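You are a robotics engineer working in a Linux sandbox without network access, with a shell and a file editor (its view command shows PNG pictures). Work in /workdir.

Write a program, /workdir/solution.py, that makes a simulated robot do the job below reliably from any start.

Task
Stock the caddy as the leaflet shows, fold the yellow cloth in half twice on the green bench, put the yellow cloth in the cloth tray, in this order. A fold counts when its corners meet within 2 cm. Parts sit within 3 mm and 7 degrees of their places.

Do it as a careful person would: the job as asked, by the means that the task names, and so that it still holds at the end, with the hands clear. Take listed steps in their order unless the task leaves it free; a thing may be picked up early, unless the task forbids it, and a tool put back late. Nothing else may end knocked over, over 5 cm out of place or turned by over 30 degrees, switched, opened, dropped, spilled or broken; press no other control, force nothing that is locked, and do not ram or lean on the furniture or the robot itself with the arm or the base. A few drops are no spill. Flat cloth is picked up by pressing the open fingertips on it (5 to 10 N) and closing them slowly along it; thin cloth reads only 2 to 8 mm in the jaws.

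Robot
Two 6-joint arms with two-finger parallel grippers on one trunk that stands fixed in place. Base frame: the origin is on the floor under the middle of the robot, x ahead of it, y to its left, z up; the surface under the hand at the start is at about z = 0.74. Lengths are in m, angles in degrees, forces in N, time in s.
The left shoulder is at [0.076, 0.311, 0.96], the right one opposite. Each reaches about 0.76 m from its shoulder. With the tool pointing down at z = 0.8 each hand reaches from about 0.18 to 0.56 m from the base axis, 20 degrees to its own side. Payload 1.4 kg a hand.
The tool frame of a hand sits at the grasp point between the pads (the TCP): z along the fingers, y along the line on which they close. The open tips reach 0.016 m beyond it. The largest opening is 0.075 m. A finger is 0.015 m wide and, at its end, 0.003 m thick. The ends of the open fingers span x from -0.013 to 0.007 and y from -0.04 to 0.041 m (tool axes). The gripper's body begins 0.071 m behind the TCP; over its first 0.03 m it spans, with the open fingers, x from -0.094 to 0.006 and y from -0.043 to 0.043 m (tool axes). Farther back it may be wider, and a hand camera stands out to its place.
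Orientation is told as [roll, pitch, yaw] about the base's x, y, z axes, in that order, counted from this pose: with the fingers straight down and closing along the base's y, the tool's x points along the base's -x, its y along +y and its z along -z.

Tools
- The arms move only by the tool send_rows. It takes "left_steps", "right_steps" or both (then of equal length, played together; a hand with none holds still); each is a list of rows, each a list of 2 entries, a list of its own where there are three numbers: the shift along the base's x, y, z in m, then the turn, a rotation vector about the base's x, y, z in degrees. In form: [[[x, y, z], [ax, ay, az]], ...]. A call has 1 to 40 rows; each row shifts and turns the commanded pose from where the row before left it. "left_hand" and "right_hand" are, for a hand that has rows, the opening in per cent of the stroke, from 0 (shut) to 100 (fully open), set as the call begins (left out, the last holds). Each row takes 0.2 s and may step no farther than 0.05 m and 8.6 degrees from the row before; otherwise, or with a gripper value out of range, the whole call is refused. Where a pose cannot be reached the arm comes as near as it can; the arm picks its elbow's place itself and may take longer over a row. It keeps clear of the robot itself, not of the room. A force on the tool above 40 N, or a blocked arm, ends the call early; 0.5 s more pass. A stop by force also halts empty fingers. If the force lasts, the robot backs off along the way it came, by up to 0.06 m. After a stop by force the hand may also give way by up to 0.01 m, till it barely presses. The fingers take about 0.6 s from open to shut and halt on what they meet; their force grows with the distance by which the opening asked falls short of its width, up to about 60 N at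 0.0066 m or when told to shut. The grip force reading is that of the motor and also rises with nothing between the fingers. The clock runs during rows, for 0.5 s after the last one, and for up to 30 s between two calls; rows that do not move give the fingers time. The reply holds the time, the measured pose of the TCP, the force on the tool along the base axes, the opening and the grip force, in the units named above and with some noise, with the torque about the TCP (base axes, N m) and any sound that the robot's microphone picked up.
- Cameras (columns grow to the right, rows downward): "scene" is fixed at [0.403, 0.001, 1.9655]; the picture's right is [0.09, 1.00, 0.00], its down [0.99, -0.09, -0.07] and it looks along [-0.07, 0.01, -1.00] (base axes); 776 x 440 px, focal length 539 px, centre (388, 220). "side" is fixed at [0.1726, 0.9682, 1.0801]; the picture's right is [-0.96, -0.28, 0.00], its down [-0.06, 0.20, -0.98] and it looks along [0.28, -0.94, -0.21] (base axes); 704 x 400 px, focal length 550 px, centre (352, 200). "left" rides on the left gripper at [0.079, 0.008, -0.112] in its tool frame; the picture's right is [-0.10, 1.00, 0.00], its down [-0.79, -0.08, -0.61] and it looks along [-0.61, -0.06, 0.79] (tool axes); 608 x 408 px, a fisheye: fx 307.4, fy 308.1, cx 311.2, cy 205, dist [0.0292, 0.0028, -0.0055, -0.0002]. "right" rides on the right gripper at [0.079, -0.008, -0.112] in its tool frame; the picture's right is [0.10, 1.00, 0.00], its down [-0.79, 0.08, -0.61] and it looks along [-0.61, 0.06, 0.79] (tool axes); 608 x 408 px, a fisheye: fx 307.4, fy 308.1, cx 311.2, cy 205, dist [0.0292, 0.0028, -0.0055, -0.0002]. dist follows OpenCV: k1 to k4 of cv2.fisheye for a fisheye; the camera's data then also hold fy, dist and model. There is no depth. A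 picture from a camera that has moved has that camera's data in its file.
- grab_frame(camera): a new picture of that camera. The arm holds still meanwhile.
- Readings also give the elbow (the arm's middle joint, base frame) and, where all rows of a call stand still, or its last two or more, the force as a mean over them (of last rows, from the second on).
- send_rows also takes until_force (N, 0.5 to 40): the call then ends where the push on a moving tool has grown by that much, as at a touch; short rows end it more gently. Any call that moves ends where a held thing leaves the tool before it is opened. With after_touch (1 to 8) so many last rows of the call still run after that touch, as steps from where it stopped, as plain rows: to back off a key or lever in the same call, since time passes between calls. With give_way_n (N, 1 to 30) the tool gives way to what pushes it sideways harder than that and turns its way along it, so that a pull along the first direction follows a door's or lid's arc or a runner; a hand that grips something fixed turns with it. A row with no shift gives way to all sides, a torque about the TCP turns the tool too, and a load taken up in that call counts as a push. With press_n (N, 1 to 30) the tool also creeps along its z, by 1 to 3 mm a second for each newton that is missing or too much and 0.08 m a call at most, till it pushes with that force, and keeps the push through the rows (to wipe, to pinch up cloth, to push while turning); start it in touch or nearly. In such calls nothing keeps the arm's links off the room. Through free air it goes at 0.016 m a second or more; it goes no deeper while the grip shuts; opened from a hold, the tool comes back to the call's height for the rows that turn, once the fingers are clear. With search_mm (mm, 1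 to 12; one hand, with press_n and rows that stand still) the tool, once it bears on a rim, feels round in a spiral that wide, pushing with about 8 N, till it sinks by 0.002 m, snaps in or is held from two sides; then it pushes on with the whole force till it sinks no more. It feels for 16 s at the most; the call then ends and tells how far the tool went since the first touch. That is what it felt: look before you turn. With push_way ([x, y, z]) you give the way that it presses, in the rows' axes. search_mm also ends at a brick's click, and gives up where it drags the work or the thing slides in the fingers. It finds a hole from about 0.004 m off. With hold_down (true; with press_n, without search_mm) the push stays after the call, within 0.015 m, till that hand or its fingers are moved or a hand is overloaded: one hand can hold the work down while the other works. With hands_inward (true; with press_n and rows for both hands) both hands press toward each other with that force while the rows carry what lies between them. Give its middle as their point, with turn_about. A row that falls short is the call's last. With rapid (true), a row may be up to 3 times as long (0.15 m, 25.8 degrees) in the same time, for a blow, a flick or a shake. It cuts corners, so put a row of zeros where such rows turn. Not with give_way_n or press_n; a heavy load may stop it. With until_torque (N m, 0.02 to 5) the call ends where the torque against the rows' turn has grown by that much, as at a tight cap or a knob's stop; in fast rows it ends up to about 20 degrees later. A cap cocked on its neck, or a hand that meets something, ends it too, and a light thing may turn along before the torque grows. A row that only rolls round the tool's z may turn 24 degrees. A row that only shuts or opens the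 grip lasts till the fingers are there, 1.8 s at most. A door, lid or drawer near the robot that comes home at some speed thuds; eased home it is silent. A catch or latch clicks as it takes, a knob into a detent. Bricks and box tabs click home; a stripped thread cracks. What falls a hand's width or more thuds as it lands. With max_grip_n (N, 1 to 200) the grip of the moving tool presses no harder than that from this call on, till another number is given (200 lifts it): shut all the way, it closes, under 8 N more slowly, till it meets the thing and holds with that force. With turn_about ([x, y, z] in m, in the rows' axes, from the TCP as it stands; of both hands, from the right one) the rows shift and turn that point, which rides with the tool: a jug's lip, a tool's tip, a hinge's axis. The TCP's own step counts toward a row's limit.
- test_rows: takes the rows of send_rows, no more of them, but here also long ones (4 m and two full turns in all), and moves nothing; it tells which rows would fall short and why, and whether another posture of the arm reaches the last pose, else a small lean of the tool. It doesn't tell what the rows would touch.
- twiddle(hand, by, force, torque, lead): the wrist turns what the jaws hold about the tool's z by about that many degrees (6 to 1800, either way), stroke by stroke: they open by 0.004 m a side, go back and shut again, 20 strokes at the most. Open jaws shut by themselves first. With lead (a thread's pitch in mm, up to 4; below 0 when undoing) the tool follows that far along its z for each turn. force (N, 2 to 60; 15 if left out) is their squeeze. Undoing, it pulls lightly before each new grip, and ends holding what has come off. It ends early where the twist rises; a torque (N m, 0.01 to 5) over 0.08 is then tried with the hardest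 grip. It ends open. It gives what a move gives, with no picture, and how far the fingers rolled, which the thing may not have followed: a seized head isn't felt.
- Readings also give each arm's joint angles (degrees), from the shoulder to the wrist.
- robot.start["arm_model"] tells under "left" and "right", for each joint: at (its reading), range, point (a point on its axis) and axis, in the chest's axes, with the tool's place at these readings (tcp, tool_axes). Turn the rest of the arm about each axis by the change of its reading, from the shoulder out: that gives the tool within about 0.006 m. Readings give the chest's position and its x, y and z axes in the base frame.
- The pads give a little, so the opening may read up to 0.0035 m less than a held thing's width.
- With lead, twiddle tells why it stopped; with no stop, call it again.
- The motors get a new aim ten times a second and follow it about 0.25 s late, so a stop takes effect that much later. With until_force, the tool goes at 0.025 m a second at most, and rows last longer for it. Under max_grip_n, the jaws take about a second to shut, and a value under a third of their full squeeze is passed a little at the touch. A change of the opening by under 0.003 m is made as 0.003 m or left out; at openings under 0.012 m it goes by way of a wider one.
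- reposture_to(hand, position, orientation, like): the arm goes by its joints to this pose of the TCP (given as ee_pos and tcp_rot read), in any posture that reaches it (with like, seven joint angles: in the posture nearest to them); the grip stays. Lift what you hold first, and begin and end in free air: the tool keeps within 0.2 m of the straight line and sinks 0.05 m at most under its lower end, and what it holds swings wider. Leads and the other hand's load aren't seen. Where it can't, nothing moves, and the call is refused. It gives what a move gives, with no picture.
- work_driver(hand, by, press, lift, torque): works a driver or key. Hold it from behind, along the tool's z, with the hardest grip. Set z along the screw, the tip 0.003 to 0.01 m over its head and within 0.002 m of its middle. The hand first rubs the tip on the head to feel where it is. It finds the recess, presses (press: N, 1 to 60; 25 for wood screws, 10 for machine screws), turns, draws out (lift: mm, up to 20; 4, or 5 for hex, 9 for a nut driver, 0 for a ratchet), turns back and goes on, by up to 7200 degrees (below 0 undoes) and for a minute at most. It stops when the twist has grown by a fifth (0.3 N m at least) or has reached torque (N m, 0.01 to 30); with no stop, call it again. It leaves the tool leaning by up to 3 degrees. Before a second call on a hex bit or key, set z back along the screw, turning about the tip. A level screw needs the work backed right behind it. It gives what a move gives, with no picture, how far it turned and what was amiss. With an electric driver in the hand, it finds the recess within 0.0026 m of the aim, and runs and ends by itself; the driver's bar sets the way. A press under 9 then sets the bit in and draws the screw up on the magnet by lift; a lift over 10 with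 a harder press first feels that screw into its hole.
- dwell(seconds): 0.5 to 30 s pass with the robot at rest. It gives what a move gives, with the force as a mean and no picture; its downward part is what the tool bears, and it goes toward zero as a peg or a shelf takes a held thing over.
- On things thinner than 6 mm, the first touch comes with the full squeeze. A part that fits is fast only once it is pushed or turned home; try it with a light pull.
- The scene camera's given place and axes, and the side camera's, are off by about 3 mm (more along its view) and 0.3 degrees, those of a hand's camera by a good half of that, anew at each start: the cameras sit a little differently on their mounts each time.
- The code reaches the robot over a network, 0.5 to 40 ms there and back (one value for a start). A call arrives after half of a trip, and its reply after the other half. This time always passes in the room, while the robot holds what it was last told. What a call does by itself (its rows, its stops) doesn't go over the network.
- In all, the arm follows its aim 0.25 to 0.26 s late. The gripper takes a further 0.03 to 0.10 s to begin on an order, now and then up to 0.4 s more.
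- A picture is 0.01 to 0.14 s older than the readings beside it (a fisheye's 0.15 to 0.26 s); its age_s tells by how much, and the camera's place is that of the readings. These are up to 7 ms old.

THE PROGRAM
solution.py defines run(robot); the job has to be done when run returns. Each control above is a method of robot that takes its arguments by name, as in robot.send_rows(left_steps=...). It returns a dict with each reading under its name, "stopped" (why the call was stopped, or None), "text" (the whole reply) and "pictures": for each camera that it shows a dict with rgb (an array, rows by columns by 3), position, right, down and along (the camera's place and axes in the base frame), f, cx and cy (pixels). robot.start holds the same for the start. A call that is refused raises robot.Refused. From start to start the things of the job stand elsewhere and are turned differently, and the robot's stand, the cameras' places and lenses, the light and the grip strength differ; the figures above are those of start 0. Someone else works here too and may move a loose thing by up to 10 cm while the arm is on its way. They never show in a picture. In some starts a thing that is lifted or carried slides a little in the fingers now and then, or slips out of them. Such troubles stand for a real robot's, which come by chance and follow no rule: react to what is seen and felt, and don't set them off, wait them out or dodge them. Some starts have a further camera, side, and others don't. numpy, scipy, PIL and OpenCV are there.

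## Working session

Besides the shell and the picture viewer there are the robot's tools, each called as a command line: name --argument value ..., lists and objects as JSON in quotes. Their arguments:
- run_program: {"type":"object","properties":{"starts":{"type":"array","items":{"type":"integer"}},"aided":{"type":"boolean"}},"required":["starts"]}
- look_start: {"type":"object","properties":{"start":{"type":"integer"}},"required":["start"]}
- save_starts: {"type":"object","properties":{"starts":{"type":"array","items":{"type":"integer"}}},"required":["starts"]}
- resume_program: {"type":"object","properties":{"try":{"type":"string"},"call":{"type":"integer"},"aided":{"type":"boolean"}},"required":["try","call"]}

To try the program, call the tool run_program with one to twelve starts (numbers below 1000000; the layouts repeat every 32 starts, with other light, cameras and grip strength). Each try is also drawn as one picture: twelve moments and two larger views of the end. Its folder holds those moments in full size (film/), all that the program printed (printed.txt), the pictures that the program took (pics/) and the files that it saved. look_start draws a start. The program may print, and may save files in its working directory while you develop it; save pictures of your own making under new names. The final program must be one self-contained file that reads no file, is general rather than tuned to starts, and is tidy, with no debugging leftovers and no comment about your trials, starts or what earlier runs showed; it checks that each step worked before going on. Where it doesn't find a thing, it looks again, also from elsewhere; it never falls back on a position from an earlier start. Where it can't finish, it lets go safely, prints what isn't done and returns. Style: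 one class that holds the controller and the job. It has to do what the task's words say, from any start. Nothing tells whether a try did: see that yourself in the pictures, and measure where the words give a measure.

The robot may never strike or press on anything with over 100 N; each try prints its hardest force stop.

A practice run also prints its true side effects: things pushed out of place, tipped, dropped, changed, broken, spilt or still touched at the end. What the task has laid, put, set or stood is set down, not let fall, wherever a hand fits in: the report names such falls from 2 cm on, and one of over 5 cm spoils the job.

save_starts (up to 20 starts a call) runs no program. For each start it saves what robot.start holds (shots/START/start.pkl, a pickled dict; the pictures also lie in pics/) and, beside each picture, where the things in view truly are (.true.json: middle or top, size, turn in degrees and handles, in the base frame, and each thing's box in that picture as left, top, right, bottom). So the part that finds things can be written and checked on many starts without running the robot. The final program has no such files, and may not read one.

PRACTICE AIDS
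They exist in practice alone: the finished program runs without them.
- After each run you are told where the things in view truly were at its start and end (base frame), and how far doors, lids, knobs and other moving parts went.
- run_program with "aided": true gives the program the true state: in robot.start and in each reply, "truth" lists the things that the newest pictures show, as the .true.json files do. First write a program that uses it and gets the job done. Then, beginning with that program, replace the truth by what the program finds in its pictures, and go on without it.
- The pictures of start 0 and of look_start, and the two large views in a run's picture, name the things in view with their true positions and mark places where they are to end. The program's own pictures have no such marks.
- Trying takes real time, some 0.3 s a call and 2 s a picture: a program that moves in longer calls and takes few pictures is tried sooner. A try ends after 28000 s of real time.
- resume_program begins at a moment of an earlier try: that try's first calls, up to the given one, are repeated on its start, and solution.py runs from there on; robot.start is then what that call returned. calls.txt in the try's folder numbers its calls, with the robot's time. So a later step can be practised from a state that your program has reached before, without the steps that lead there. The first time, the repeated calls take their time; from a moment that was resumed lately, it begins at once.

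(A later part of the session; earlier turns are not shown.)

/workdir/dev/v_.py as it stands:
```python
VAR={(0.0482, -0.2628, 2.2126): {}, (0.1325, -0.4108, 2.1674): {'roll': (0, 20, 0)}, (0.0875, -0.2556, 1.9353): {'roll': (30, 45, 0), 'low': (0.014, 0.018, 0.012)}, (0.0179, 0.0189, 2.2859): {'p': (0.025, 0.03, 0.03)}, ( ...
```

```bash
cd /workdir; cat src/a_geometry.py src/c_core.py
```

```text
"""Stock the caddy, fold the yellow cloth in half twice and lay it in the cloth tray.

The things are found by their colours and located by fitting their edges in the pictures.
One Kalman filter holds their places together with the errors of the arms and cameras, so
every picture also calibrates the arm that took it. Lengths are in m and angles in radians,
except in the tables of shapes, which are in mm.
"""
import itertools
from types import SimpleNamespace as Bag

import cv2
import numpy as np
from numpy.linalg import inv, norm
from scipy.spatial import cKDTree
from scipy.spatial.transform import Rotation

MM = 0.001
DEG = np.pi / 180
TABLE = 0.74
CELL = 4 * MM
UP = np.array([0.0, 0.0, 1.0])
HANDS = ("left", "right")


# ---------------------------------------------------------------- poses

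def rot_x(angle):
    c, s = np.cos(angle), np.sin(angle)
    return np.array([[1, 0, 0], [0, c, -s], [0, s, c]])


def rot_y(angle):
    c, s = np.cos(angle), np.sin(angle)
    return np.array([[c, 0, s], [0, 1, 0], [-s, 0, c]])


def rot_z(angle):
    c, s = np.cos(angle), np.sin(angle)
    return np.array([[c, -s, 0], [s, c, 0], [0, 0, 1]])


def turn(vector):
    return cv2.Rodrigues(np.asarray(vector, float))[0]


def turn_vector(matrix):
    return Rotation.from_matrix(matrix).as_rotvec()


def pose(position=(0, 0, 0), rotation=np.eye(3)):
    frame = np.eye(4)
    frame[:3, :3], frame[:3, 3] = rotation, position
    return frame


def apply(frame, points):
    return np.asarray(points) @ frame[:3, :3].T + frame[:3, 3]


def shifted(frame, shift):
    return pose(shift) @ frame


def nudge(twist):
    return pose(twist[:3], turn(twist[3:]))


def difference(start, end):
    """The twist, in the axes of start, that nudges start onto end."""
    step = inv(start) @ end
    return np.r_[step[:3, 3], turn_vector(step[:3, :3])]


def blend(start, end, share):
    return start @ nudge(share * difference(start, end))


def unit(vector):
    return vector / np.maximum(norm(vector, axis=-1, keepdims=True), 1e-9)


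def bearing(vector):
    return np.arctan2(vector[1], vector[0])


def heading_vector(angle):
    return np.array([np.cos(angle), np.sin(angle), 0.0])


def wrap(angle, period=2 * np.pi):
    return (angle + period / 2) % period - period / 2


def lattice(*axes):
    return np.stack(np.meshgrid(*axes, indexing="ij"), -1).reshape(-1, len(axes))


# ---------------------------------------------------------------- the arms

SHOULDER = {"left": np.array([0.06, 0.3, 0.96]), "right": np.array([0.06, -0.3, 0.96])}
SHOULDER_LINK, UPPER_ARM, FOREARM, WRIST_LINK = 0.02, 0.264, (0.245, 0.06), 0.0739
WRIST_TO_TCP = np.array([0.044, 0.0, 0.1663])
FINGERS_DOWN = np.diag([-1.0, 1.0, -1.0])
JOINT_LOW = np.array([-140, -80, -66, -84, -84, -114]) * DEG
JOINT_HIGH = np.array([140, 114, 82, 84, 84, 114]) * DEG
JOINT_LAG = np.array([0.25, 0.65, 0.45, 0.45, 0.35, 0.3]) * DEG
JOINT_STIFFNESS = np.array([80.0, 80.0, 80.0, 10.0, 10.0, 10.0])
STROKE = 0.075
FINGER_TIP = 0.016


def chain(hand, q):
    """The tool's pose, and each joint's axis and a point on it."""
    base = rot_z(q[0])
    pitch = base @ rot_y(q[1] + q[2] + q[3])
    shoulder = SHOULDER[hand] + SHOULDER_LINK * base[:, 0]
    elbow = shoulder + UPPER_ARM * (base @ rot_y(q[1]))[:, 2]
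    knuckle = elbow + base @ rot_y(q[1] + q[2]) @ (FOREARM[0], 0, FOREARM[1])
    wrist = knuckle + WRIST_LINK * pitch[:, 0]
    rotation = pitch @ rot_z(q[4]) @ rot_x(q[5]) @ rot_y(np.pi / 2)
    axes = [UP, base[:, 1], base[:, 1], base[:, 1], pitch[:, 2], rotation[:, 2]]
    points = [SHOULDER[hand], shoulder, elbow, knuckle, wrist, wrist]
    return pose(wrist + rotation @ WRIST_TO_TCP, rotation), np.array(axes), np.array(points)


def forward(hand, q):
    return chain(hand, q)[0]


def levers(hand, q, point):
    """How a point that rides with the tool moves with each joint, one row a joint."""
    tool, axes, points = chain(hand, q)
    return np.cross(axes, apply(tool, point) - points)


def inverse(hand, tool):
    """The joint angles for a pose; out of reach, those of a pose near it with a joint at its limit."""
    wrist = apply(tool, -WRIST_TO_TCP) - SHOULDER[hand]
    azimuth = bearing(wrist)
    r = rot_z(-azimuth) @ tool[:3, :3] @ rot_y(-np.pi / 2)
    pitch = np.arctan2(-r[2, 0], r[0, 0])
    out = norm(wrist[:2]) - SHOULDER_LINK - WRIST_LINK * np.cos(pitch)
    up = wrist[2] + WRIST_LINK * np.sin(pitch)
    fore, crook = np.hypot(*FOREARM), np.arctan2(*FOREARM)
    bend = np.arccos(np.clip((out ** 2 + up ** 2 - UPPER_ARM ** 2 - fore ** 2) / (2 * UPPER_ARM * fore), -1, 1))
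    elbow = np.clip(bend - crook, JOINT_LOW[2], JOINT_HIGH[2])
    shoulder = np.arctan2(out, up) - np.arctan2(fore * np.sin(elbow + crook), UPPER_ARM + fore * np.cos(elbow + crook))
    return np.clip([azimuth, shoulder, elbow, wrap(pitch - shoulder - elbow), np.arcsin(np.clip(r[1, 0], -1, 1)),
                    np.arctan2(-r[1, 2], r[1, 1])], JOINT_LOW, JOINT_HIGH)


def joint_margin(q):
    return min((q - JOINT_LOW).min(), (JOINT_HIGH - q).min())


def leaning(heading, tilt):
    """The tool's axes with the fingers leaning from straight down toward a heading."""
    return rot_z(heading) @ rot_y(-tilt) @ FINGERS_DOWN


def read_tool(reply, hand):
    angles = Rotation.from_euler("xyz", reply[hand + "_tcp_rot"], degrees=True)
    return pose(reply[hand + "_ee_pos"], angles.as_matrix() @ FINGERS_DOWN)


def row_between(start, end):
    return np.array([end[:3, 3] - start[:3, 3], turn_vector(end[:3, :3] @ start[:3, :3].T) / DEG])


def straight(hand, start, end, count=None):
    """Joint angles along the straight way between two poses."""
    count = count or int(norm(end[:3, 3] - start[:3, 3]) / 0.03) + 1
    return [inverse(hand, blend(start, end, k / count)) for k in range(1, count + 1)]


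# The gripper in its tool frame, in mm: a finger as (z, back edge, thickness), the rest as boxes.
FINGER = np.array([[-66, -97, 25], [-55, -97, 25], [-45, -78, 23], [-30, -52, 17], [-10, -35, 9], [16, -13, 3]])
FINGER_FRONT = 7
HAND_BOXES = np.array([[[-97, -50, -108], [7, 50, -64]],
                       [[-80, -36, -215], [-8, 36, -108]],
                       [[7, -19, -135], [91, 19, -100]]])
HAND_CAMERA = np.array([0.079, 0.0, -0.112])


def hand_distance(points, opening):
    """Distance from the gripper of points given in its tool frame."""
    points = points / MM
    x, y, z = points[..., 0], abs(points[..., 1]) - opening / MM / 2, points[..., 2]
    back, thickness = (np.interp(z, FINGER[:, 0], FINGER[:, k]) for k in (1, 2))
    gaps = [np.stack([np.maximum(0.75 * (back - x), x - FINGER_FRONT), np.maximum(-y, y - thickness),
                      np.maximum(FINGER[0, 0] - z, z - FINGER[-1, 0])], -1)]
    gaps += [np.maximum(low - points, points - high) for low, high in HAND_BOXES]
    gaps = np.array(gaps)
    return (norm(np.maximum(gaps, 0), axis=-1) + np.minimum(gaps.max(-1), 0)).min(0) * MM


def body_margin(hand, tool):
    """How far the hand's camera and fingers stay outside the zone round the robot's own body."""
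    margins = []
    for point, keep_off in ((apply(tool, HAND_CAMERA), 0.0), (tool[:3, 3], -0.02)):
        margins += [max(point[0] - 0.195, point[2] - 0.935) - keep_off,
                    norm(point[:2] - SHOULDER[hand][:2]) - 0.115, norm(point[:2]) - 0.17]
    return min(margins)


def hand_hulls(opening):
    """Corners of convex pieces that together cover the gripper, in its tool frame."""
    hulls = [lattice(*box.T) for box in HAND_BOXES]
    for side, k in itertools.product((-1, 1), range(len(FINGER) - 1)):
        hulls.append(np.array([[x, side * (opening / MM / 2 + y), z] for z, back, thickness in FINGER[k:k + 2]
                               for x in (back, FINGER_FRONT) for y in (0, thickness)]))
    return [hull * MM for hull in hulls]


HAND_CORNERS = np.concatenate(hand_hulls(0.05))


def strain_of(hand, tool, opening, obstacles):
    """How awkward a pose of a hand is; infinite if it is out of reach or too tight."""
    heights = apply(tool, HAND_CORNERS)[:, 2] - TABLE
    if heights.min() < 2 * MM or body_margin(hand, tool) < 0:
        return np.inf
    q = inverse(hand, tool)
    margin = min(joint_margin(q), joint_margin(inverse(hand, shifted(tool, 0.04 * UP))))
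    if margin < 1.5 * DEG:
        return np.inf
    near = obstacles[norm(obstacles - tool[:3, 3], axis=1) < 0.2]
    room = min(hand_distance(apply(inv(tool), near), opening).min(initial=1), heights[:8 * len(HAND_BOXES)].min())
    if room < MM:
        return np.inf
    sight = np.linspace(apply(tool, HAND_CAMERA), tool[:3, 3] - 0.03 * UP, 12)[:-2]
    blocked = norm(near[:, None] - sight, axis=2).min(initial=1) < 12 * MM
    return (10 * MM / room) ** 2 + (8 * DEG / margin) ** 2 + blocked + norm(q[4:]) ** 2 / 2


def arm_hulls(hand, q, opening):
    """Corners of convex pieces that together cover an arm, in the base frame."""
    tool, _, joints = chain(hand, q)
    cube = lattice(*[(-0.04, 0.04)] * 3) @ rot_z(q[0]).T
    return ([apply(tool, hull) for hull in hand_hulls(opening)]
            + [np.r_[start + cube, end + cube] for start, end in zip(joints[1:4], joints[2:5])])


# ---------------------------------------------------------------- the things

def solid(profile, at=(0, 0), half=None, bore=None, marks=None):
    """An upright solid from its (radius, height) profile: round, or a box grown by the radius.

    marks lists the profile's corners that show as lines even where they are not on the outline.
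    """
    return Bag(profile=np.array(profile) * MM, at=np.array(at) * MM, marks=marks,
               half=None if half is None else np.array(half) * MM, bore=None if bore is None else bore * MM)


def distance(shape, points):
    """Roughly the signed distance of points from a shape, which is a list of solids."""
    nearest = np.full(points.shape[:-1], np.inf)
    for part in shape:
        x, y, z = points[..., 0] - part.at[0], points[..., 1] - part.at[1], points[..., 2]
        r = np.hypot(x, y) if part.half is None else np.maximum(abs(x) - part.half[0], abs(y) - part.half[1])
        side = r - np.interp(z, part.profile[:, 1], part.profile[:, 0])
        if part.bore is not None:
            side = np.maximum(side, part.bore - r)
        ends = np.maximum(part.profile[0, 1] - z, z - part.profile[-1, 1])
        nearest = np.minimum(nearest, np.maximum(side, ends))
    return nearest


def midpoints(start, end, step):
    count = max(1, round(norm(end - start) / step))
    return start + (np.arange(count)[:, None] + 0.5) / count * (end - start)


def loop(part, radius, height, step):
    """Points round a solid at one height, and the level directions that point out of it."""
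    if part.half is None:
        count = max(4, round(2 * np.pi * radius / step))
        angles = 2 * np.pi * np.arange(count) / count
        out = np.c_[np.cos(angles), np.sin(angles)]
        points = radius * out
    else:
        corners = np.array([[1, 1], [-1, 1], [-1, -1], [1, -1]]) * (part.half + radius)
        sides = [midpoints(corners[k - 1], corners[k], step) for k in range(4)]
        out = np.repeat([[1, 0], [0, 1], [-1, 0], [0, -1]], [len(side) for side in sides], 0)
        points = np.concatenate(sides)
    return np.c_[points + part.at, np.full(len(points), height)], np.c_[out, np.zeros(len(out))]


def skin(shape, step):
    """Evenly spread points on a shape's outside, and their normals."""
    points, normals = [], []
    for part in shape:
        inner = part.bore if part.bore is not None else 0.0 if part.half is None else -part.half.min()
        outline = np.r_[part.profile, [[inner, part.profile[-1, 1]]]]
        for start, end in zip(outline, outline[1:]):
            outward, upward = unit(end - start)[::-1] * (1, -1)
            for radius, height in midpoints(start, end, step):
                ring, out = loop(part, radius, height, step)
                points.append(ring)
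                normals.append(outward * out + upward * UP)
    points, normals = np.concatenate(points), np.concatenate(normals)
    bare = distance(shape, points + 0.5 * MM * normals) > 0
    return points[bare], normals[bare]


def edges(shape, eye, step):
    """Points on the creases, marks and outlines of a shape as seen from eye, and their directions."""
    points, directions = [], []

    def add_line(start, end):
        points.append(midpoints(start, end, step))
        directions.append(np.tile(unit(end - start), (len(points[-1]), 1)))

    for part in shape:
        low, high = part.profile[0, 1], part.profile[-1, 1]
        toward = eye[:2] - part.at
        slopes = np.diff(np.r_[[[0, low]], part.profile, [[0, high]]], axis=0)
        bores = [] if part.bore is None else [(part.bore, low), (part.bore, high)]
        for k, (radius, height) in enumerate([*part.profile, *bores]):
            ring, out = loop(part, radius, height, step)
            if part.marks is not None and k not in part.marks:
                before, after = (rise * (out[:, :2] @ toward - radius) - run * (eye[2] - height)
                                 for run, rise in slopes[k:k + 2])
                ring, out = ring[before * after < 0], out[before * after < 0]
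            points.append(ring)
            directions.append(np.cross(UP, out))
        for (r0, z0), (r1, z1) in zip(part.profile, part.profile[1:]):
            if part.half is not None:
                for sign in lattice((-1, 1), (-1, 1)):
                    add_line(np.r_[part.at + sign * (part.half + r0), z0], np.r_[part.at + sign * (part.half + r1), z1])
            elif z1 - z0 > MM:
                cosine = (r0 + (r1 - r0) * (eye[2] - z0) / (z1 - z0)) / max(norm(toward), 1e-9)
                for side in (-1, 1) if abs(cosine) < 1 else ():
                    out = heading_vector(bearing(toward) + side * np.arccos(cosine))
                    add_line(np.r_[part.at, z0] + r0 * out, np.r_[part.at, z1] + r1 * out)
    return np.concatenate(points), np.concatenate(directions)


def hidden(points, eye, bodies):
    """Which points lie behind any of the bodies, each a (kind, pose), as seen from eye."""
    rays = unit(eye - points)
    steps = np.r_[np.arange(1.2, 40, 1.2), np.arange(40, 200, 3)] * MM
    covered = np.zeros(len(points), bool)
    for kind, frame in bodies:
        offset = apply(frame, kind.middle) - points
        passing = norm(offset - rays * np.maximum((offset * rays).sum(1, keepdims=True), 0), axis=1)
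        near = np.flatnonzero((passing < kind.reach) & ~covered)
        probes = apply(inv(frame), points[near, None] + steps[:, None] * rays[near, None])
        covered[near] = (distance(kind.shape, probes.astype(np.float32)) < -0.25 * MM).any(1)
    return covered


def kind_of(shape, paint, step=5 * MM, squeeze=25, **more):
    """A kind of thing. paint lists (colour, lowest, highest) bands of its surface, the telling one first."""
    points, normals = skin(shape, step)
    low, high = points.min(0), points.max(0)
    bands = [(colour, (points[:, 2] >= start * MM) & (points[:, 2] <= end * MM)) for colour, start, end in paint]
< truncated lines 358-476 >
...  names += [self.things[name].parent] if name in self.things else []
        now, matrix = function(self.errors), np.zeros((6, len(self.errors)))
        for column in columns:
            step = inv(now) @ function(self.errors + 1e-6 * (np.arange(len(self.errors)) == column))
            matrix[:, column] = step[[0, 1, 2, 2, 0, 1], [3, 3, 3, 1, 2, 0]] / 1e-6
        return matrix

    def enter(self, name, parent, frame, doubt):
        """Starts afresh on a thing that is at about this pose."""
        slot = self.slot[name]
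        self.things[name] = Bag(parent=parent, local=inv(self.frame(parent)) @ frame)
        self.errors[slot] = self.doubt[slot] = self.doubt[:, slot] = 0
        self.doubt[slot, slot] = doubt

    def attach(self, name, parent):
        """From now on the thing rides with a hand or the caddy, or with None stands on the bench."""
        def local(errors):
            return inv(self.frame(parent, errors)) @ self.frame(name, errors)

        change = np.eye(len(self.errors))
        change[self.slot[name]] = self.sensitivity(local, name, parent)
        self.things[name] = Bag(parent=parent, local=local(self.errors))
        self.errors[self.slot[name]] = 0
        self.doubt = change @ self.doubt @ change.T

    def loosen(self, name, doubt):
        self.doubt[self.slot[name], self.slot[name]] += doubt

    def bodies(self, *but):
        return [(KINDS[name], self.frame(name)) for name in self.things if name not in but]

    def children(self, parent):
        return [name for name, thing in self.things.items() if thing.parent == parent]

    # ---- looking

    def measure(self, camera, name, extra=None):
        """Fits a thing to the newest picture and, if that convinces, learns from it.

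        extra is further doubt about the thing's pose, which is kept only if the fit convinces.
        """
        def relative(errors):
            return inv(self.eye(camera, errors)) @ self.frame(name, errors)

        kind, view, frame = KINDS[name], self.view, self.frame(name)
        view.pose = self.eye(camera)
        sight = apply(inv(frame), view.pose[:3, 3]) - kind.middle
        if norm(project(view, apply(frame, kind.middle)) - view.centre) > 420 or camera in HANDS and norm(sight) > 0.42:
            return None
        extra = np.zeros((6, 6)) if extra is None else extra
        matrix = self.sensitivity(relative, camera, name)
        blur = 0.3 * norm(sight) / view.focal[0]
        flaw = np.diag([blur ** 2] * 3 + [(blur / kind.reach) ** 2] * 3)
        flaw[:3, :3] += np.outer(sight, sight) * (blur / kind.reach) ** 2 * 4
        prior = matrix @ self.doubt @ matrix.T + extra + flaw
        fit = register(view, kind, frame, prior, self.bodies(name))
        if convincing(fit) and fit.surprise < 6:
            self.loosen(name, extra)
            gain = self.doubt @ matrix.T @ inv(prior)
            linear = relative(self.errors) @ nudge(fit.twist)
            self.errors += gain @ fit.twist
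            self.errors += gain @ (difference(relative(self.errors), linear) - flaw @ inv(prior) @ fit.twist)
            self.doubt -= gain @ (prior - fit.covariance) @ gain.T
            self.doubt = (self.doubt + self.doubt.T) / 2
            view.seen[name], view.pose = fit, self.eye(camera)
        return fit

    def look(self, camera):
        """Takes a picture and measures the known things in it. Gives the names of those seen."""
        picture = self.robot.grab_frame(camera=camera)["pictures"][camera]
        if camera in HANDS:
            self.note_joints(camera, inverse(camera, camera_pose(picture) @ inv(self.arms[camera].mount)))
        view = self.view = view_of(picture, self.tone[camera])
        self.tone[camera], view.pose, view.seen, view.camera = view.tone, self.eye(camera), {}, camera
        hulls = [self.leaflet] if camera == "scene" and self.leaflet is not None else []
        for hand, arm in self.arms.items():
            if hand == camera:
                view.shade = 0.8
                own = hand_hulls(arm.gap)
                hulls += [apply(self.frame(hand), hull) for hull in own[:1] + own[len(HAND_BOXES):]]
            else:
                hulls += arm_hulls(hand, self.joints(hand), arm.gap)
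        mask_out(view, hulls)
        for name in KINDS:
            if name in self.things and self.things[name].parent in HANDS:
                self.measure_held(camera, name)
            elif name in self.things and (name != "tray" or camera == "scene"):
                self.measure(camera, name, resting_doubt(self.frame(name), 0.25 * MM, 0.1 * DEG, tipping=0))
        return set(view.seen)

    def measure_held(self, camera, name):
        """Measures a thing in the fingers, allowing for ever larger slides until a fit convinces."""
        if camera != self.things[name].parent:
            return
        closing = self.frame(name)[:3, :3].T @ self.frame(camera)[:3, 1]
        grip = apply(inv(self.frame(name)), self.frame(camera)[:3, 3])
        pivoting = np.r_[np.cross(grip, closing), closing]
        for slide, swing in ((0.5 * MM, 0.7 * DEG), (4 * MM, 4 * DEG), (8 * MM, 10 * DEG)):
            extra = np.diag(np.square([0.3 * slide] * 2 + [slide] + [0.2 * swing] * 3))
            self.measure(camera, name, extra + np.outer(pivoting, pivoting) * swing ** 2)
            if name in self.view.seen:
                return

    def find(self, name, within=None, lying=False, better_than=0.0):
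        """Searches the newest picture for a thing on the bench: everywhere, or within a distance of its last place."""
        step = (8 if name in ("caddy", "tray") else 5) * MM
        if within is not None:
            places = apply(self.frame(name), KINDS[name].middle)[:2] + lattice(*[np.arange(-within, within, step)] * 2)
        else:
            places = lattice(np.arange(0.18, 0.82, step), np.arange(-0.78 if name == "tray" else -0.2, 0.75, step))
        if self.leaflet is not None:
            behind = unit(self.leaflet[2] - self.leaflet[0])[:2]
            places = places[(places - self.leaflet[0, :2]) @ behind < -0.01]
        fit = detect(self.view, KINDS[name], places, self.bodies(name, *self.children(name)), lying)
        if fit is None or fit.quality < better_than:
            return False
        yaw = 0 if KINDS[name].round and not lying else 5 * DEG
        self.enter(name, None, fit.pose, resting_doubt(fit.pose, 10 * MM, yaw))
        self.measure(self.view.camera, name)
        return True

    # ---- moving

    def note_joints(self, hand, q, turned_at=None):
        """Takes in a new reading of the motors; turned_at is where each one last set out in its present way."""
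        arm, wander = self.arms[hand], self.slot[hand].start + 18 + np.arange(6)
        play = np.maximum(self.errors[self.slot[hand]][6:12], 0.1 * DEG)
        since, slack = turned_at or (arm.q, arm.slack)
        kept = np.exp(-norm(q - arm.q) / (30 * DEG))
        self.errors[wander] *= kept
        self.doubt[wander] *= kept
        self.doubt[:, wander] *= kept
        self.doubt[wander, wander] += (1 - kept ** 2) * ARM_DOUBT[3] ** 2 + (0.05 * DEG) ** 2
        arm.q, arm.slack = q, np.clip(slack + (q - since) / play, -1, 1)
        arm.lever = -levers(hand, q, HAND_WEIGHT_AT)[:, 2]
        arm.gap = getattr(arm, "gap", STROKE)

    def note_reply(self, reply, turned_at=None):
        for hand, arm in self.arms.items():
            self.note_joints(hand, inverse(hand, read_tool(reply, hand)), (turned_at or {}).get(hand))
            arm.gap, arm.force = reply[hand + "_finger_gap"], np.array(reply[hand + "_ft_force"])

    def take_aim(self, hand):
        """Makes the commanded pose, which is unknown at first and after a stop, the present one."""
        arm = self.arms[hand]
        arm.aim = forward(hand, arm.q)
        angles = Rotation.from_matrix(arm.aim[:3, :3] @ FINGERS_DOWN).as_euler("xyz", degrees=True)
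        try:
            self.note_reply(self.robot.reposture_to(hand=hand, position=arm.aim[:3, 3].tolist(), orientation=angles.tolist()))
        except self.robot.Refused:
            pass

    def send(self, rows, turned_at=None, **options):
        """Plays rows, given for each hand. A call that ends early is a setback."""
        for first in range(0, len(next(iter(rows.values()))), 40):
            reply = self.robot.send_rows(**{hand + "_steps": steps[first:first + 40] for hand, steps in rows.items()},
                                         **options)
            trouble = reply["stopped"] or next((line for line in reply["text"].split("\n") if "out of reach" in line), None)
            if trouble:
                self.note_reply(reply)
                for hand in rows:
                    self.take_aim(hand)
                raise RuntimeError(trouble)
        self.note_reply(reply, turned_at)

    def follow(self, paths, pace=0.04, push=None, pushing=False, settle=1, **options):
        """Moves the hands together through equally many true joint angles, by at most pace in a row.

        The commands lead the joints by their friction and play. push is a force, and the point
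        in the tool's frame where it acts, that the hands are to bear on something at the end.
        """
        aims, turned_at = {}, {}
        for hand, path in paths.items():
            arm, before = self.arms[hand], self.joints(hand)
            since, slack, aims[hand] = arm.q.copy(), arm.slack.copy(), [arm.aim]
            for q in path:
                way = np.clip(arm.way + (q - before) / (0.08 * DEG), -1, 1)
                motors = q - self.link_error(hand, self.errors, way, -levers(hand, q, HAND_WEIGHT_AT)[:, 2])
                turning = (way * arm.way < 0) & (q is not path[0])
                since[turning], slack[turning] = (before - q + motors)[turning], arm.way[turning]
                arm.way, before = way, q
                lead = JOINT_LAG * way
                if push is not None and (pushing or q is path[-1]):
                    lead = lead + levers(hand, q, push[1]) @ push[0] / JOINT_STIFFNESS
                aims[hand].append(forward(hand, motors + lead))
            arm.aim, turned_at[hand] = aims[hand][-1], (since, slack)
        rows = {hand: [] for hand in paths}
        for k in range(len(next(iter(paths.values())))):
            steps = {hand: row_between(aims[hand][k], aims[hand][k + 1]) for hand in paths}
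            count = int(max(max(norm(shift) / pace, norm(spin) / 8) for shift, spin in steps.values())) + 1
            for hand, step in steps.items():
                rows[hand] += [(step / count).tolist()] * count
        self.send({hand: steps + [STILL] * settle for hand, steps in rows.items()}, turned_at, **options)

    def move(self, goals, **options):
        """Moves the hands straight to true poses."""
        count = int(max(norm(goal[:3, 3] - self.frame(hand)[:3, 3]) for hand, goal in goals.items()) / 0.03) + 1
        self.follow({hand: straight(hand, self.frame(hand), goal, count) for hand, goal in goals.items()}, **options)

    def grip(self, openings, force=200, rows=2):
        for hand, opening in openings.items():
            self.arms[hand].opening = min(opening, STROKE)
        self.send({hand: [STILL] * rows for hand in openings}, max_grip_n=force,
                  **{hand + "_hand": 100 * self.arms[hand].opening / STROKE for hand in openings})

    def obstacles(self, *but):
        """Points on everything that stands on the bench."""
        points = [apply(self.frame(name), KINDS[name].points) for name, thing in self.things.items()
                  if name not in but and thing.parent not in HANDS]
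        if self.leaflet is not None:
            points += [midpoints(low, high, 0.02) for low, high in
                       zip(np.linspace(*self.leaflet[:2], 22), np.linspace(*self.leaflet[2:], 22))]
        return np.concatenate(points + [np.zeros((1, 3))])

    def room(self, hand, tool, obstacles):
        """The clearance of a hand, and of what it carries, at a pose."""
        near = obstacles[norm(obstacles - tool[:3, 3], axis=1) < 0.22]
        gaps = [hand_distance(apply(inv(tool), near), self.arms[hand].gap).min(initial=1),
                apply(tool, HAND_CORNERS)[:, 2].min() - TABLE]
        for name in self.children(hand):
            carried = tool @ inv(self.frame(hand)) @ self.frame(name)
            gaps += [distance(KINDS[name].shape, apply(inv(carried), near)).min(initial=1),
                     apply(carried, KINDS[name].points)[:, 2].min() - TABLE]
        return min(gaps)

    def way_to(self, hand, goal):
        """Joint angles up from here, across as low as is clear of the things, and down to the goal."""
        start, obstacles, best = self.frame(hand), self.obstacles(), None
        for height in np.arange(min(start[2, 3], goal[2, 3]), 1.06, 0.02):
            ends = [shifted(end, max(height - end[2, 3], 0) * UP) for end in (start, goal)]
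            first, last = (inverse(hand, end) for end in ends)
            across = np.linspace(first, last, int(abs(last - first).max() / (5 * DEG)) + 2)
            tools = [forward(hand, q) for q in across]
            spare = min(min(self.room(hand, tool, obstacles) - 0.022, body_margin(hand, tool) + 0.005) for tool in tools)
            if best is None or spare > best[0]:
                rise = straight(hand, start, ends[0]) if height > start[2, 3] else []
                descent = straight(hand, ends[1], goal) if height > goal[2, 3] else []
                best = spare, rise + list(across[1:]) + descent
            if spare > 0:
                break
        return best[1]

    def travel(self, goals):
        """Takes the hands to true poses over everything that stands in between."""
        paths = {hand: self.way_to(hand, goal) for hand, goal in goals.items()}
        count = max(len(path) for path in paths.values())
        self.follow({hand: path + [path[-1].copy() for _ in range(count - len(path))] for hand, path in paths.items()})

    def park(self, *hands):
        """Draws the hands back beside the shoulders: out of the scene camera's way, yet clear of the wall on the right."""
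        headings = {"left": 80 * DEG, "right": -52 * DEG}
        self.travel({hand: pose(SHOULDER[hand] + 0.23 * heading_vector(headings[hand]) + 0.02 * UP,
                                leaning(headings[hand], 10 * DEG)) for hand in hands})

    def peer(self, hand, place, side=0.0):
        """Looks at a place on the bench from above, with the fingers just beyond it and out of the way."""
        toward = place - SHOULDER[hand]
        tilt, short = (np.interp(norm(toward[:2]), (0.42, 0.62), span) for span in ((10 * DEG, 30 * DEG), (0.03, 0.12)))
        heading = bearing(toward) + side
        position = SHOULDER[hand] + np.clip(norm(toward[:2]) - short, 0.25, 0.55) * heading_vector(heading) - 0.04 * UP
        self.travel({hand: pose(position, leaning(heading, tilt))})
        return self.look(hand)
```

```bash
cd /workdir; cat src/e_cloth.py; cat dev/x4.py dev/dbg.py dev/var.py dev/sm.sh
```

```text
    # ---- seeing the cloth
    # Its corners are numbered anticlockwise from the near right one, and edge k runs from corner k to the next.

    def corners(self, errors=None):
        return self.cloth + (self.errors if errors is None else errors)[self.slot["cloth"]].reshape(4, 3)

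    def place_cloth(self, corners, together, apart):
        """Starts afresh on corners that are about here, with the doubt about all together and about each."""
        slot, self.cloth = self.slot["cloth"], corners
        self.errors[slot] = self.doubt[slot] = self.doubt[:, slot] = 0
        self.doubt[slot, slot] = np.kron(together ** 2 + apart ** 2 * np.eye(4), np.diag([1, 1, 0]))

    def sight_cloth(self, near=range(4), roughness=MM):
        """Learns from the outline near some corners in the newest picture. Gives the (corner, edge) pairs seen."""
        def offsets(errors, rays):
            eye = self.eye(camera, errors)
            rays = rays @ eye[:3, :3].T
            points = eye[:3, 3] + rays * (TABLE + MM - eye[2, 3]) / rays[..., 2:]
            return apply(inv(self.edge_frame(self.corners(errors), edge, corner)), points)

        camera, seen = self.view.camera, set()
        mask_out(self.view, [apply(frame, lattice(*np.c_[-kind.half, kind.half], (0, kind.height))) for kind, frame in self.bodies()])
        patch = cloth_patch(self.view)
        if patch is None:
            return seen
        rays, normals = apply(inv(self.view.pose), patch.rim[patch.free]), patch.normals[patch.free]
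        for span, corner, way in itertools.product(((0.045, 0.09), (0.006, 0.045)), near, (1, -1)):
            edge = (corner - (way < 0)) % 4
            out, along, _ = offsets(self.errors, rays).T
            facing = normals @ self.edge_frame(self.corners(), edge, corner)[:3, 0] > 0.85
            piece = np.flatnonzero(facing & (way * along > span[0]) & (way * along < span[1]) & (abs(out) < 0.07))
            if len(piece) < 6:
                continue
            piece = piece[abs(out[piece] - np.sort(out[piece])[len(piece) // 2]) < 4 * MM]
            ray = rays[piece].mean(0)
            slope = self.sensitivity(lambda errors: pose(offsets(errors, ray)), camera, "cloth")[0]
            noise = roughness + 0.025 * abs(along[piece].mean()) + 0.5 * norm(ray) / self.view.focal[0]
            spread, miss = slope @ self.doubt @ slope + noise ** 2, offsets(self.errors, ray)[0]
            if len(piece) >= 6 and miss ** 2 < 16 * spread:
                gain = self.doubt @ slope / spread
                self.errors -= gain * miss
                self.doubt -= np.outer(gain, gain) * spread
                seen.add((corner, edge))
        self.say("SIGHT", camera, sorted(seen), *[self.corners()[k, :2] * 1000 for k in near], "z %.1f" % (1000 * (self.eye(camera) - self.view.pose)[2, 3]))
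        return seen

    def survey_cloth(self, roughness=MM):
        for _ in range(3):
            self.look_from_above()
            patch = cloth_patch(self.view)
            if patch is not None:
                self.place_cloth(corners_of(patch), 0, 0.02)
                self.sight_cloth(roughness=roughness)
                return self.corners()
        raise RuntimeError("the cloth is nowhere to be seen")

    # ---- handling the cloth
    # An edge's frame lies on the bench at one of that edge's corners, with its x pointing off the cloth.

    @staticmethod
    def edge_frame(corners, edge, corner):
        return pose(corners[corner], rot_z(bearing(corners[(edge + 1) % 4] - corners[edge]) - np.pi / 2))

    @staticmethod
    def edge_hold(edge, corner, inset, heading, tilt):
        """A hold on an edge, some way from one of its corners; its grasp is the tool's pose in the edge's frame."""
        way = 1 if corner == edge else -1
        grasp = pose((0, way * inset, 0), leaning(way * heading * DEG, tilt * DEG)) @ pose(-TIP)
        return Bag(edge=edge, corner=corner, partner=(corner - way) % 4, way=way, grasp=grasp)

    def held_frame(self, hold, corners=None):
        return self.edge_frame(self.corners() if corners is None else corners, hold.edge, hold.corner)

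    def partner_frame(self, hold, corners=None):
        return self.edge_frame(self.corners() if corners is None else corners, (hold.edge + 2) % 4, hold.partner)

    @staticmethod
    def course(edge, *stations):
        """Poses of the held edge through stations: how far in from a frame, how high, and how far rolled inward."""
        stations = np.array(stations, float)
        steps = [np.linspace(start, end, int(norm((end - start) * (1, 1, 0.003)) / 0.025) + 2)[1:]
                 for start, end in zip(stations, stations[1:])]
        return [edge @ pose((-inward, 0, height), rot_y(roll * DEG)) for inward, height, roll in np.concatenate([stations[:1], *steps])]

    def bench_cost(self):
        """A function that tells how badly the cloth would lie on a rectangle, given by a frame and its spans."""
        floor, things = room_map(self.overview, "bench", "yellow"), cKDTree(self.obstacles()[:, :2])

        def cost(frame, xs, ys):
            points = apply(frame, lattice(np.linspace(*xs, 9), np.linspace(*ys, 11), [0]))
            room = min(floor(points).min() + 0.01, things.query(points[:, :2])[0].min())
            return (max(0.015 - room, 0) / 0.007) ** 2

        return cost

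    @staticmethod
    def course_strain(hand, tools, obstacles):
        strain = 0
        for tool in tools:
            strain += strain_of(hand, shifted(tool, 6 * MM * UP), 0.03, obstacles) / len(tools)
            if strain == np.inf:
                break
        return strain

    def rise(self, hands, height=0.07):
        self.move({hand: shifted(self.frame(hand), height * UP) for hand in hands}, pace=0.02)

    def carry(self, tools, **options):
        """Moves the hands together through lists of poses."""
        self.follow({hand: [inverse(hand, tool) for tool in tools[hand]] for hand in tools}, **options)

    @staticmethod
    def astride(stage):
        """The pose in which an edge is pinched: one fingertip on the bench beside it, the other over the cloth."""
        return pose((P["gap"][stage], 0, 0), rot_y(P["lean"][stage] * DEG)) @ pose((-P["w"][stage] / 2, 0, 0))

    def pinch(self, holds, stage, astride, opening):
        def goals(height):
            return {hand: shifted(self.held_frame(hold) @ astride @ hold.grasp, height * UP) for hand, hold in holds.items()}

        self.grip(dict.fromkeys(holds, opening))
        self.travel(goals(0.11))
        for height in (0.05, 0.015, None):
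            for hand in holds:
                self.look(hand)
                self.sight_cloth(roughness=(1, 2.5, 3.5)[stage] * MM)
            if height:
                self.move(goals(height), pace=0.02)
        self.move(goals(0), pace=0.006, push=(-P["f"][stage] * UP, TIP), settle=2)
        self.cl("pressed", *holds)
        self.grip(dict.fromkeys(holds, 0), force=P["g"], rows=12)
        soft = {hand: self.arms[hand].gap for hand in holds}
        self.grip(dict.fromkeys(holds, 0))
        self.say("PINCH", *["%s soft %.1f firm %.1f %s" % (hand, soft[hand] * 1000, self.arms[hand].gap * 1000, self.arms[hand].force) for hand in holds])
        self.cl("pinched", *holds)

    def release(self, ends, stage):
        """Opens the fingers, and strokes the edge flat as they draw off it."""
        self.cl("laid", *ends)
        self.grip(dict.fromkeys(ends, P["rel"][stage]), rows=3)
        out, up = P["sweep"][stage]
        self.move({hand: shifted(self.frame(hand), out * end[:3, 0] + up * UP) for hand, end in ends.items()}, pace=0.012)
        self.cl("swept", *ends)
        self.rise(ends, 0.04)

    @staticmethod
    def fold_stations(stage):
        roll, depth, low = P["roll"][stage], P["p"][stage] + P["d"][stage], P["low"][stage]
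        return [[(0.175, 0.145, 0), (0.165, 0.115, 0.2 * roll), (0.13, 0.1, 0.5 * roll)][stage:],
                [(0.13, 0.1, 0.5 * roll), (depth + 0.045, 0.055, 0.8 * roll)],
                [(depth + 0.045, 0.055, 0.8 * roll), (depth + 0.012, low + 0.012, roll), (depth, low, roll)]]

    def fold_strain(self, hand, hold, corners, drawn, stage, obstacles):
        stations = self.fold_stations(stage)
        frames = [self.course(self.partner_frame(hold, drawn), station)[0] @ ABOUT for station in (stations[2][-1], stations[0][0])]
        return self.course_strain(hand, [frame @ hold.grasp for frame in (self.held_frame(hold, corners) @ self.astride(stage), *frames)], obstacles)

    def fold(self, holds, stage, drawn=None):
        """Turns an edge over onto the opposite one, which is first drawn along to where the corners drawn lie."""
        self.pinch(holds, stage, self.astride(stage), P["w"][stage])
        (over, *down), tools = self.fold_stations(stage), {}
        grasps = {hand: shifted(hold.grasp, (0, -hold.way * P["stretch"] * (len(holds) - 1), 0)) for hand, hold in holds.items()}
        for hand, hold in holds.items():
            lift = self.course(self.held_frame(hold), (P["p"][stage] - 0.01, 0.018, P["lean"][stage]), (0.045, 0.06, P["lean"][stage]))
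            top = [frame @ ABOUT for frame in self.course(self.partner_frame(hold, drawn), *over)]
            tools[hand] = [frame @ grasps[hand] for frame in lift + [blend(lift[-1], top[0], k / 8) for k in range(1, 8)] + top]
        self.carry(tools, pace=0.015)
        self.cl("lifted", *holds)
        self.place_cloth(self.corners() if drawn is None else drawn, 0.02, 0.008)
        for stations in down:
            for hand, hold in holds.items():
                self.look(hand)
                self.sight_cloth([(hold.edge + 2) % 4, (hold.edge + 3) % 4], (1, 2.5)[stage] * MM)
            self.cl("apex")
            self.carry({hand: [frame @ ABOUT @ grasps[hand] for frame in self.course(self.partner_frame(hold), *stations)[1:]]
                        for hand, hold in holds.items()}, pace=0.015)
            self.loosen("cloth", np.diag([3 * MM, 3 * MM, 0] * 4) ** 2)
        ends = {hand: self.partner_frame(hold) for hand, hold in holds.items()}
        self.release(ends, stage)
        if P["iron"] and stage == 0:
            self.grip(dict.fromkeys(holds, 0.012))
            for height in (0.05, 0.02, 0.004):
                self.move({hand: ends[hand] @ pose((-P["iron"], 0, height)) @ ABOUT @ hold.grasp for hand, hold in holds.items()},
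                          pace=0.012, push=(-4 * UP, TIP) if height < 0.01 else None, settle=3)
            self.cl("ironing", *holds)
            self.rise(holds)

    def fold_once(self):
        corners = self.survey_cloth()
        for hand in HANDS:
            for side in (0.25, -0.25):
                self.peer(hand, (corners[1] + corners[2] + corners.mean(0)) / 3, side)
                self.sight_cloth()
            self.park(hand)
        corners, cost, obstacles, best, ends = self.corners(), self.bench_cost(), self.obstacles(), Bag(strain=np.inf), []
        near = self.edge_frame(corners, 3, 3) @ pose((0, SHEET / 2, 0)) @ ABOUT
        for drag, aside, share in itertools.product(np.arange(0, 0.3, 0.02), np.arange(-0.08, 0.09, 0.02), (0, 0.5, 1)):
            end = near @ pose((SHEET - drag, aside * min(drag / 0.15, 1), 0), rot_z(-share * min(drag / 0.15, 1) * bearing(near[:, 0])))
            ends.append((cost(end, (-0.17, 0.01), (-SHEET / 2, SHEET / 2)) + (norm(end[:2, 3] - (0.43, -0.07)) / 0.08) ** 2
                         + (bearing(end[:, 0]) / 0.25) ** 2 + (aside / 0.08) ** 2 + share ** 2 / 2, end))
        for strain, end in sorted(ends, key=lambda option: option[0])[:25]:
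            drawn, holds = apply(end, SHEET * np.array([[-1, -0.5, 0], [0, -0.5, 0], [0, 0.5, 0], [-1, 0.5, 0]])), {}
            for hand, corner in zip(HANDS, (3, 0)):
                if strain < best.strain:
                    options = [self.edge_hold(3, corner, P["off"][0], 90, tilt) for tilt in (8, 14, 20, 28)]
                    strains = [k / 2 + self.fold_strain(hand, hold, corners, drawn, 0, obstacles) for k, hold in enumerate(options)]
                    strain, holds[hand] = strain + min(strains), options[np.argmin(strains)]
            if strain < best.strain:
                best = Bag(strain=strain, drawn=drawn, holds=holds)
        if best.strain == np.inf:
            raise RuntimeError("there is no room to fold the cloth")
        self.say("PLAN1 %.1f" % best.strain, best.drawn[1:3, :2].ravel() * 1000, [round(np.arccos(-h.grasp[2, 2]) / DEG) for h in best.holds.values()])
        self.fold(best.holds, 0, best.drawn)

    def fold_twice(self):
        corners, obstacles, best = self.survey_cloth(2.5 * MM), self.obstacles(), Bag(strain=np.inf)
        self.cl("FOLD1")
        for (edge, corner), hand, tilt in itertools.product(((2, 2), (0, 1)), HANDS, (0, 10, 20, 30, 40)):
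            hold = self.edge_hold(edge, corner, P["off"][1], -90, tilt)
            strain = self.fold_strain(hand, hold, corners, corners, 1, obstacles) + (tilt / 20) ** 2 + 4 * (edge == 0) + (hand == "left")
            if strain < best.strain:
                best = Bag(strain=strain, hold=hold, hand=hand, tilt=tilt)
        if best.strain == np.inf:
            raise RuntimeError("there is no room to fold the cloth")
        self.say("PLAN2 %.1f" % best.strain, best.hand, best.hold.edge, best.tilt)
        self.fold({best.hand: best.hold}, 1)
        return best.hold.partner

    def stow_cloth(self, corner):
        corners, obstacles = self.survey_cloth(3.5 * MM), self.obstacles()
        self.cl("FOLD2")
        depth, best, lean = P["p"][2], Bag(strain=np.inf), P["lean"][2]
        free = 0.15 - depth
        first = [(depth - 0.01, 0.02, lean), (0.04, free + 0.06, lean)]
        second = [(0.165, free + 0.055, 0), (0.165, free + 0.015, 0), (depth, P["low"][2], P["roll"][2])]
        for quarter, edge, heading, tilt in itertools.product(range(4), (2 * corner - 2, 1), (90, -90), (0, 10, 20, 30, 40)):
            hold = self.edge_hold(edge, corner, P["off"][2], heading, tilt)
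            start, tray = self.held_frame(hold), self.frame("tray") @ pose(4 * MM * UP, rot_z(quarter * np.pi / 2))
            end, astride, opening = tray @ pose((0.075, -0.073 * hold.way, 0)), self.astride(2), P["w"][2]
            if P["corner"]:
                diagonal = pose(rotation=rot_z(-hold.way * np.pi / 4))
                hold.grasp, astride, opening = diagonal @ pose((0, 0, 0), leaning(0, tilt * DEG)) @ pose(-TIP), diagonal @ pose((-P["bite"], 0, 0)) @ inv(diagonal), STROKE
                lift = [frame @ inv(diagonal) for frame in self.course(start @ diagonal, (P["bite"], 0.02, 0), (P["bite"], P["corner"], 0))]
                end = tray @ pose((0.075, -0.075 * hold.way, 0))
                stations = [(0.205, 0.21, 0), (0.205, 0.17, 0)] if P["corner"] > 0.15 else [(0.2, P["corner"], 0), (0.08, 0.05, 0)]
                down = [frame @ inv(diagonal) for frame in self.course(end @ diagonal, *stations, (P["bite"], 0.008, 0))]
                end = end @ diagonal
            else:
                lift, down = self.course(start, *first), self.course(end, *second)
            strain = self.course_strain("right", [frame @ hold.grasp for frame in (start @ astride, lift[-1], down[0], down[-1])], obstacles) + (tilt / 20) ** 2 + (edge == 1) * 2
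            strain += norm(turn_vector(lift[-1][:3, :3].T @ down[0][:3, :3])) ** 2 / 2
            if strain < best.strain:
                best = Bag(strain=strain, end=end, hold=hold, lift=lift, down=down, astride=astride, opening=opening, info=(quarter, edge, heading, tilt), start=start)
        if best.strain == np.inf:
            raise RuntimeError("there is no way to the tray")
        self.say("PLAN3 %.1f" % best.strain, best.info)
        self.pinch({"right": best.hold}, 2, best.astride, best.opening)
        lift = [self.held_frame(best.hold) @ inv(best.start) @ frame @ best.hold.grasp for frame in best.lift]
        down = [frame @ best.hold.grasp for frame in best.down]
        self.carry({"right": lift}, pace=0.015)
        self.cl("lifted", "right")
        self.carry({"right": [blend(lift[-1], down[0], k / 10) for k in range(1, 11)]}, pace=0.02, settle=3)
        self.cl("over", "right")
        self.carry({"right": down}, pace=0.015)
        self.release({"right": best.end}, 2)
def cl(j,tag,*cams):
    if tag not in('start','FOLD1','FOLD2','TRAY','survey','apex','pressed'):
        for c in (*cams[:1],*(['scene'] if tag in('laid','over') else [])): j.robot.grab_frame(camera=c)
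    t=j.robot.truth.get('yellow cloth');c=np.array(t['own_corners'])*1000
    j.say('CLOTH',tag,c.round().astype(int).tolist(),'top',t.get('top_z'),'open',t.get('lies_open'))
    r=lambda v:v.round().astype(int).tolist()
    if tag=='FOLD1' or tag=='survey' and norm(c[0]-c[3])<100: print(tag,(c[0]-c[3]).round(),(c[1]-c[2]).round())
    if tag in('FOLD2','TRAY'): print(tag,[r(x-c.mean(0)) for x in c],round(max(norm(a-b) for a in c for b in c)))
    return c
Dbg.cl=cl
VAR={}
def experiment(j):
    for h in HANDS: j.take_aim(h)
    j.look_from_above()
    c=cl(j,'start');V=VAR[min(VAR,key=lambda k:norm(j.scene_pose[:3,3]-k))];P.update(V);print(V)
    for side in (.3,-.4): j.peer('left',j.frame('caddy')[:3,3],side)
    j.fold_once()
    j.stow_cloth(j.fold_twice())
    j.look_from_above();cl(j,'TRAY')


import pickle,time,traceback
np.set_printoptions(precision=1,suppress=True,linewidth=220)
TN={'caddy':'caddy','tray':'cloth tray','tissue pack':'blue tissue pack','dropper bottle':'dropper bottle','air blower':'red air blower','finger cot jar':'finger cot jar','swab tube':'swab tube','inspection torch':'purple inspection torch'}
LOG=[]
_print=print
def note(*a): LOG.append(' '.join(map(str,a)))
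def print(*a,**k): note('PRINT',*a);_print(*[str(x)[:150] for x in a])
class Tap:
    def __init__(s,robot): s.r=robot;s.start=robot.start;s.Refused=robot.Refused;s.log=[('start',{},robot.start)];s.truth={};s.time=0;s.n=0
    def __getattr__(s,k):
        def f(**kw):
            r=getattr(s.r,k)(**kw);s.log.append((k,kw,r));s.time=r.get('time',s.time);s.n+=1
            for t in r.get('truth') or []:
                if t['name']!='cloth tray' or 'top' in t: s.truth[t['name']]=t
            if k!='test_rows':
                ex=[l for l in r['text'].split('\n') if k!='grab_frame' and (not l.startswith(('left_','right_','chest','time','left joints','right joints')))]
                if ex or r['stopped']: note('    TEXT',k,r['stopped'],ex)
            return r
        return f
class Dbg(Job):
    def say(s,*a): note('[%d %.0f]'%(s.robot.n,s.robot.time),*a)
    def measure(s,camera,name,extra=None):
        f=Job.measure(s,camera,name,extra)
        if f is not None: s.notes.append('%s%s %.2f/%.2f/%.1f'%(name[:3],'' if name in s.view.seen else '!',f.edges,f.quality,f.surprise))
        return f
    notes=[]
    def look(s,camera):
        s.notes=[];t=time.time();r=Job.look(s,camera);s.say('look',camera,'%.1fs'%(time.time()-t),'; '.join(s.notes))
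        s.robot.log.append(('state',dict(camera=camera,eye=s.eye(camera),frames={n:s.frame(n) for n in [*HANDS,*s.things]},seen=r,leaflet=s.leaflet,gap={h:s.arms[h].gap for h in HANDS},parents={n:t.parent for n,t in s.things.items()}),None));return r
    def find(s,name,*a,**k):
        s.notes=[];r=Job.find(s,name,*a,**k);s.say('find',name,a,k,r,s.frame(name)[:3,3]*1000 if r else '',s.notes);return r
    def follow(s,paths,**kw):
        Job.follow(s,paths,**kw)
        if VERBOSE: s.say('  move',*['%s %s err %s'%(h,s.frame(h)[:3,3]*1000,(s.frame(h)[:3,3]-forward(h,p[-1])[:3,3])*1000) for h,p in paths.items()])
    def terr(s,n):
        t=s.robot.truth.get(TN[n])
        if t is None: return None
        return (apply(s.frame(n),KINDS[n].height/2*UP)-t.get('centre',t.get('top')))*1000
VERBOSE=False
def run(robot):
    tap=Tap(robot);j=Dbg(tap)
    try: experiment(j)
    except Exception as e: note(traceback.format_exc());_print('EXC',repr(e)[:200])
    finally: pickle.dump(tap.log,open('log.pkl','wb'));open('log.txt','w').write('\n'.join(LOG)+'\n')
import sys,geo,numpy as np
V=eval(sys.argv[1]);out={}
for i,v in V.items(): out[tuple(float(x) for x in geo.load(i)['pictures']['scene']['position'])]=v
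open('v_.py','w').write('VAR='+repr(out)+'\n')
#!/bin/bash
r=$1; pat=$2; shift; shift
for s in "$@"; do echo == $s; grep -E "PRINT \{|$pat" /workdir/runs/0${r}_start$s/log.txt | sed 's/CLOTH //; s/, /,/g; s/ open .*//; s/  */ /g' | cut -c1-125; done
```

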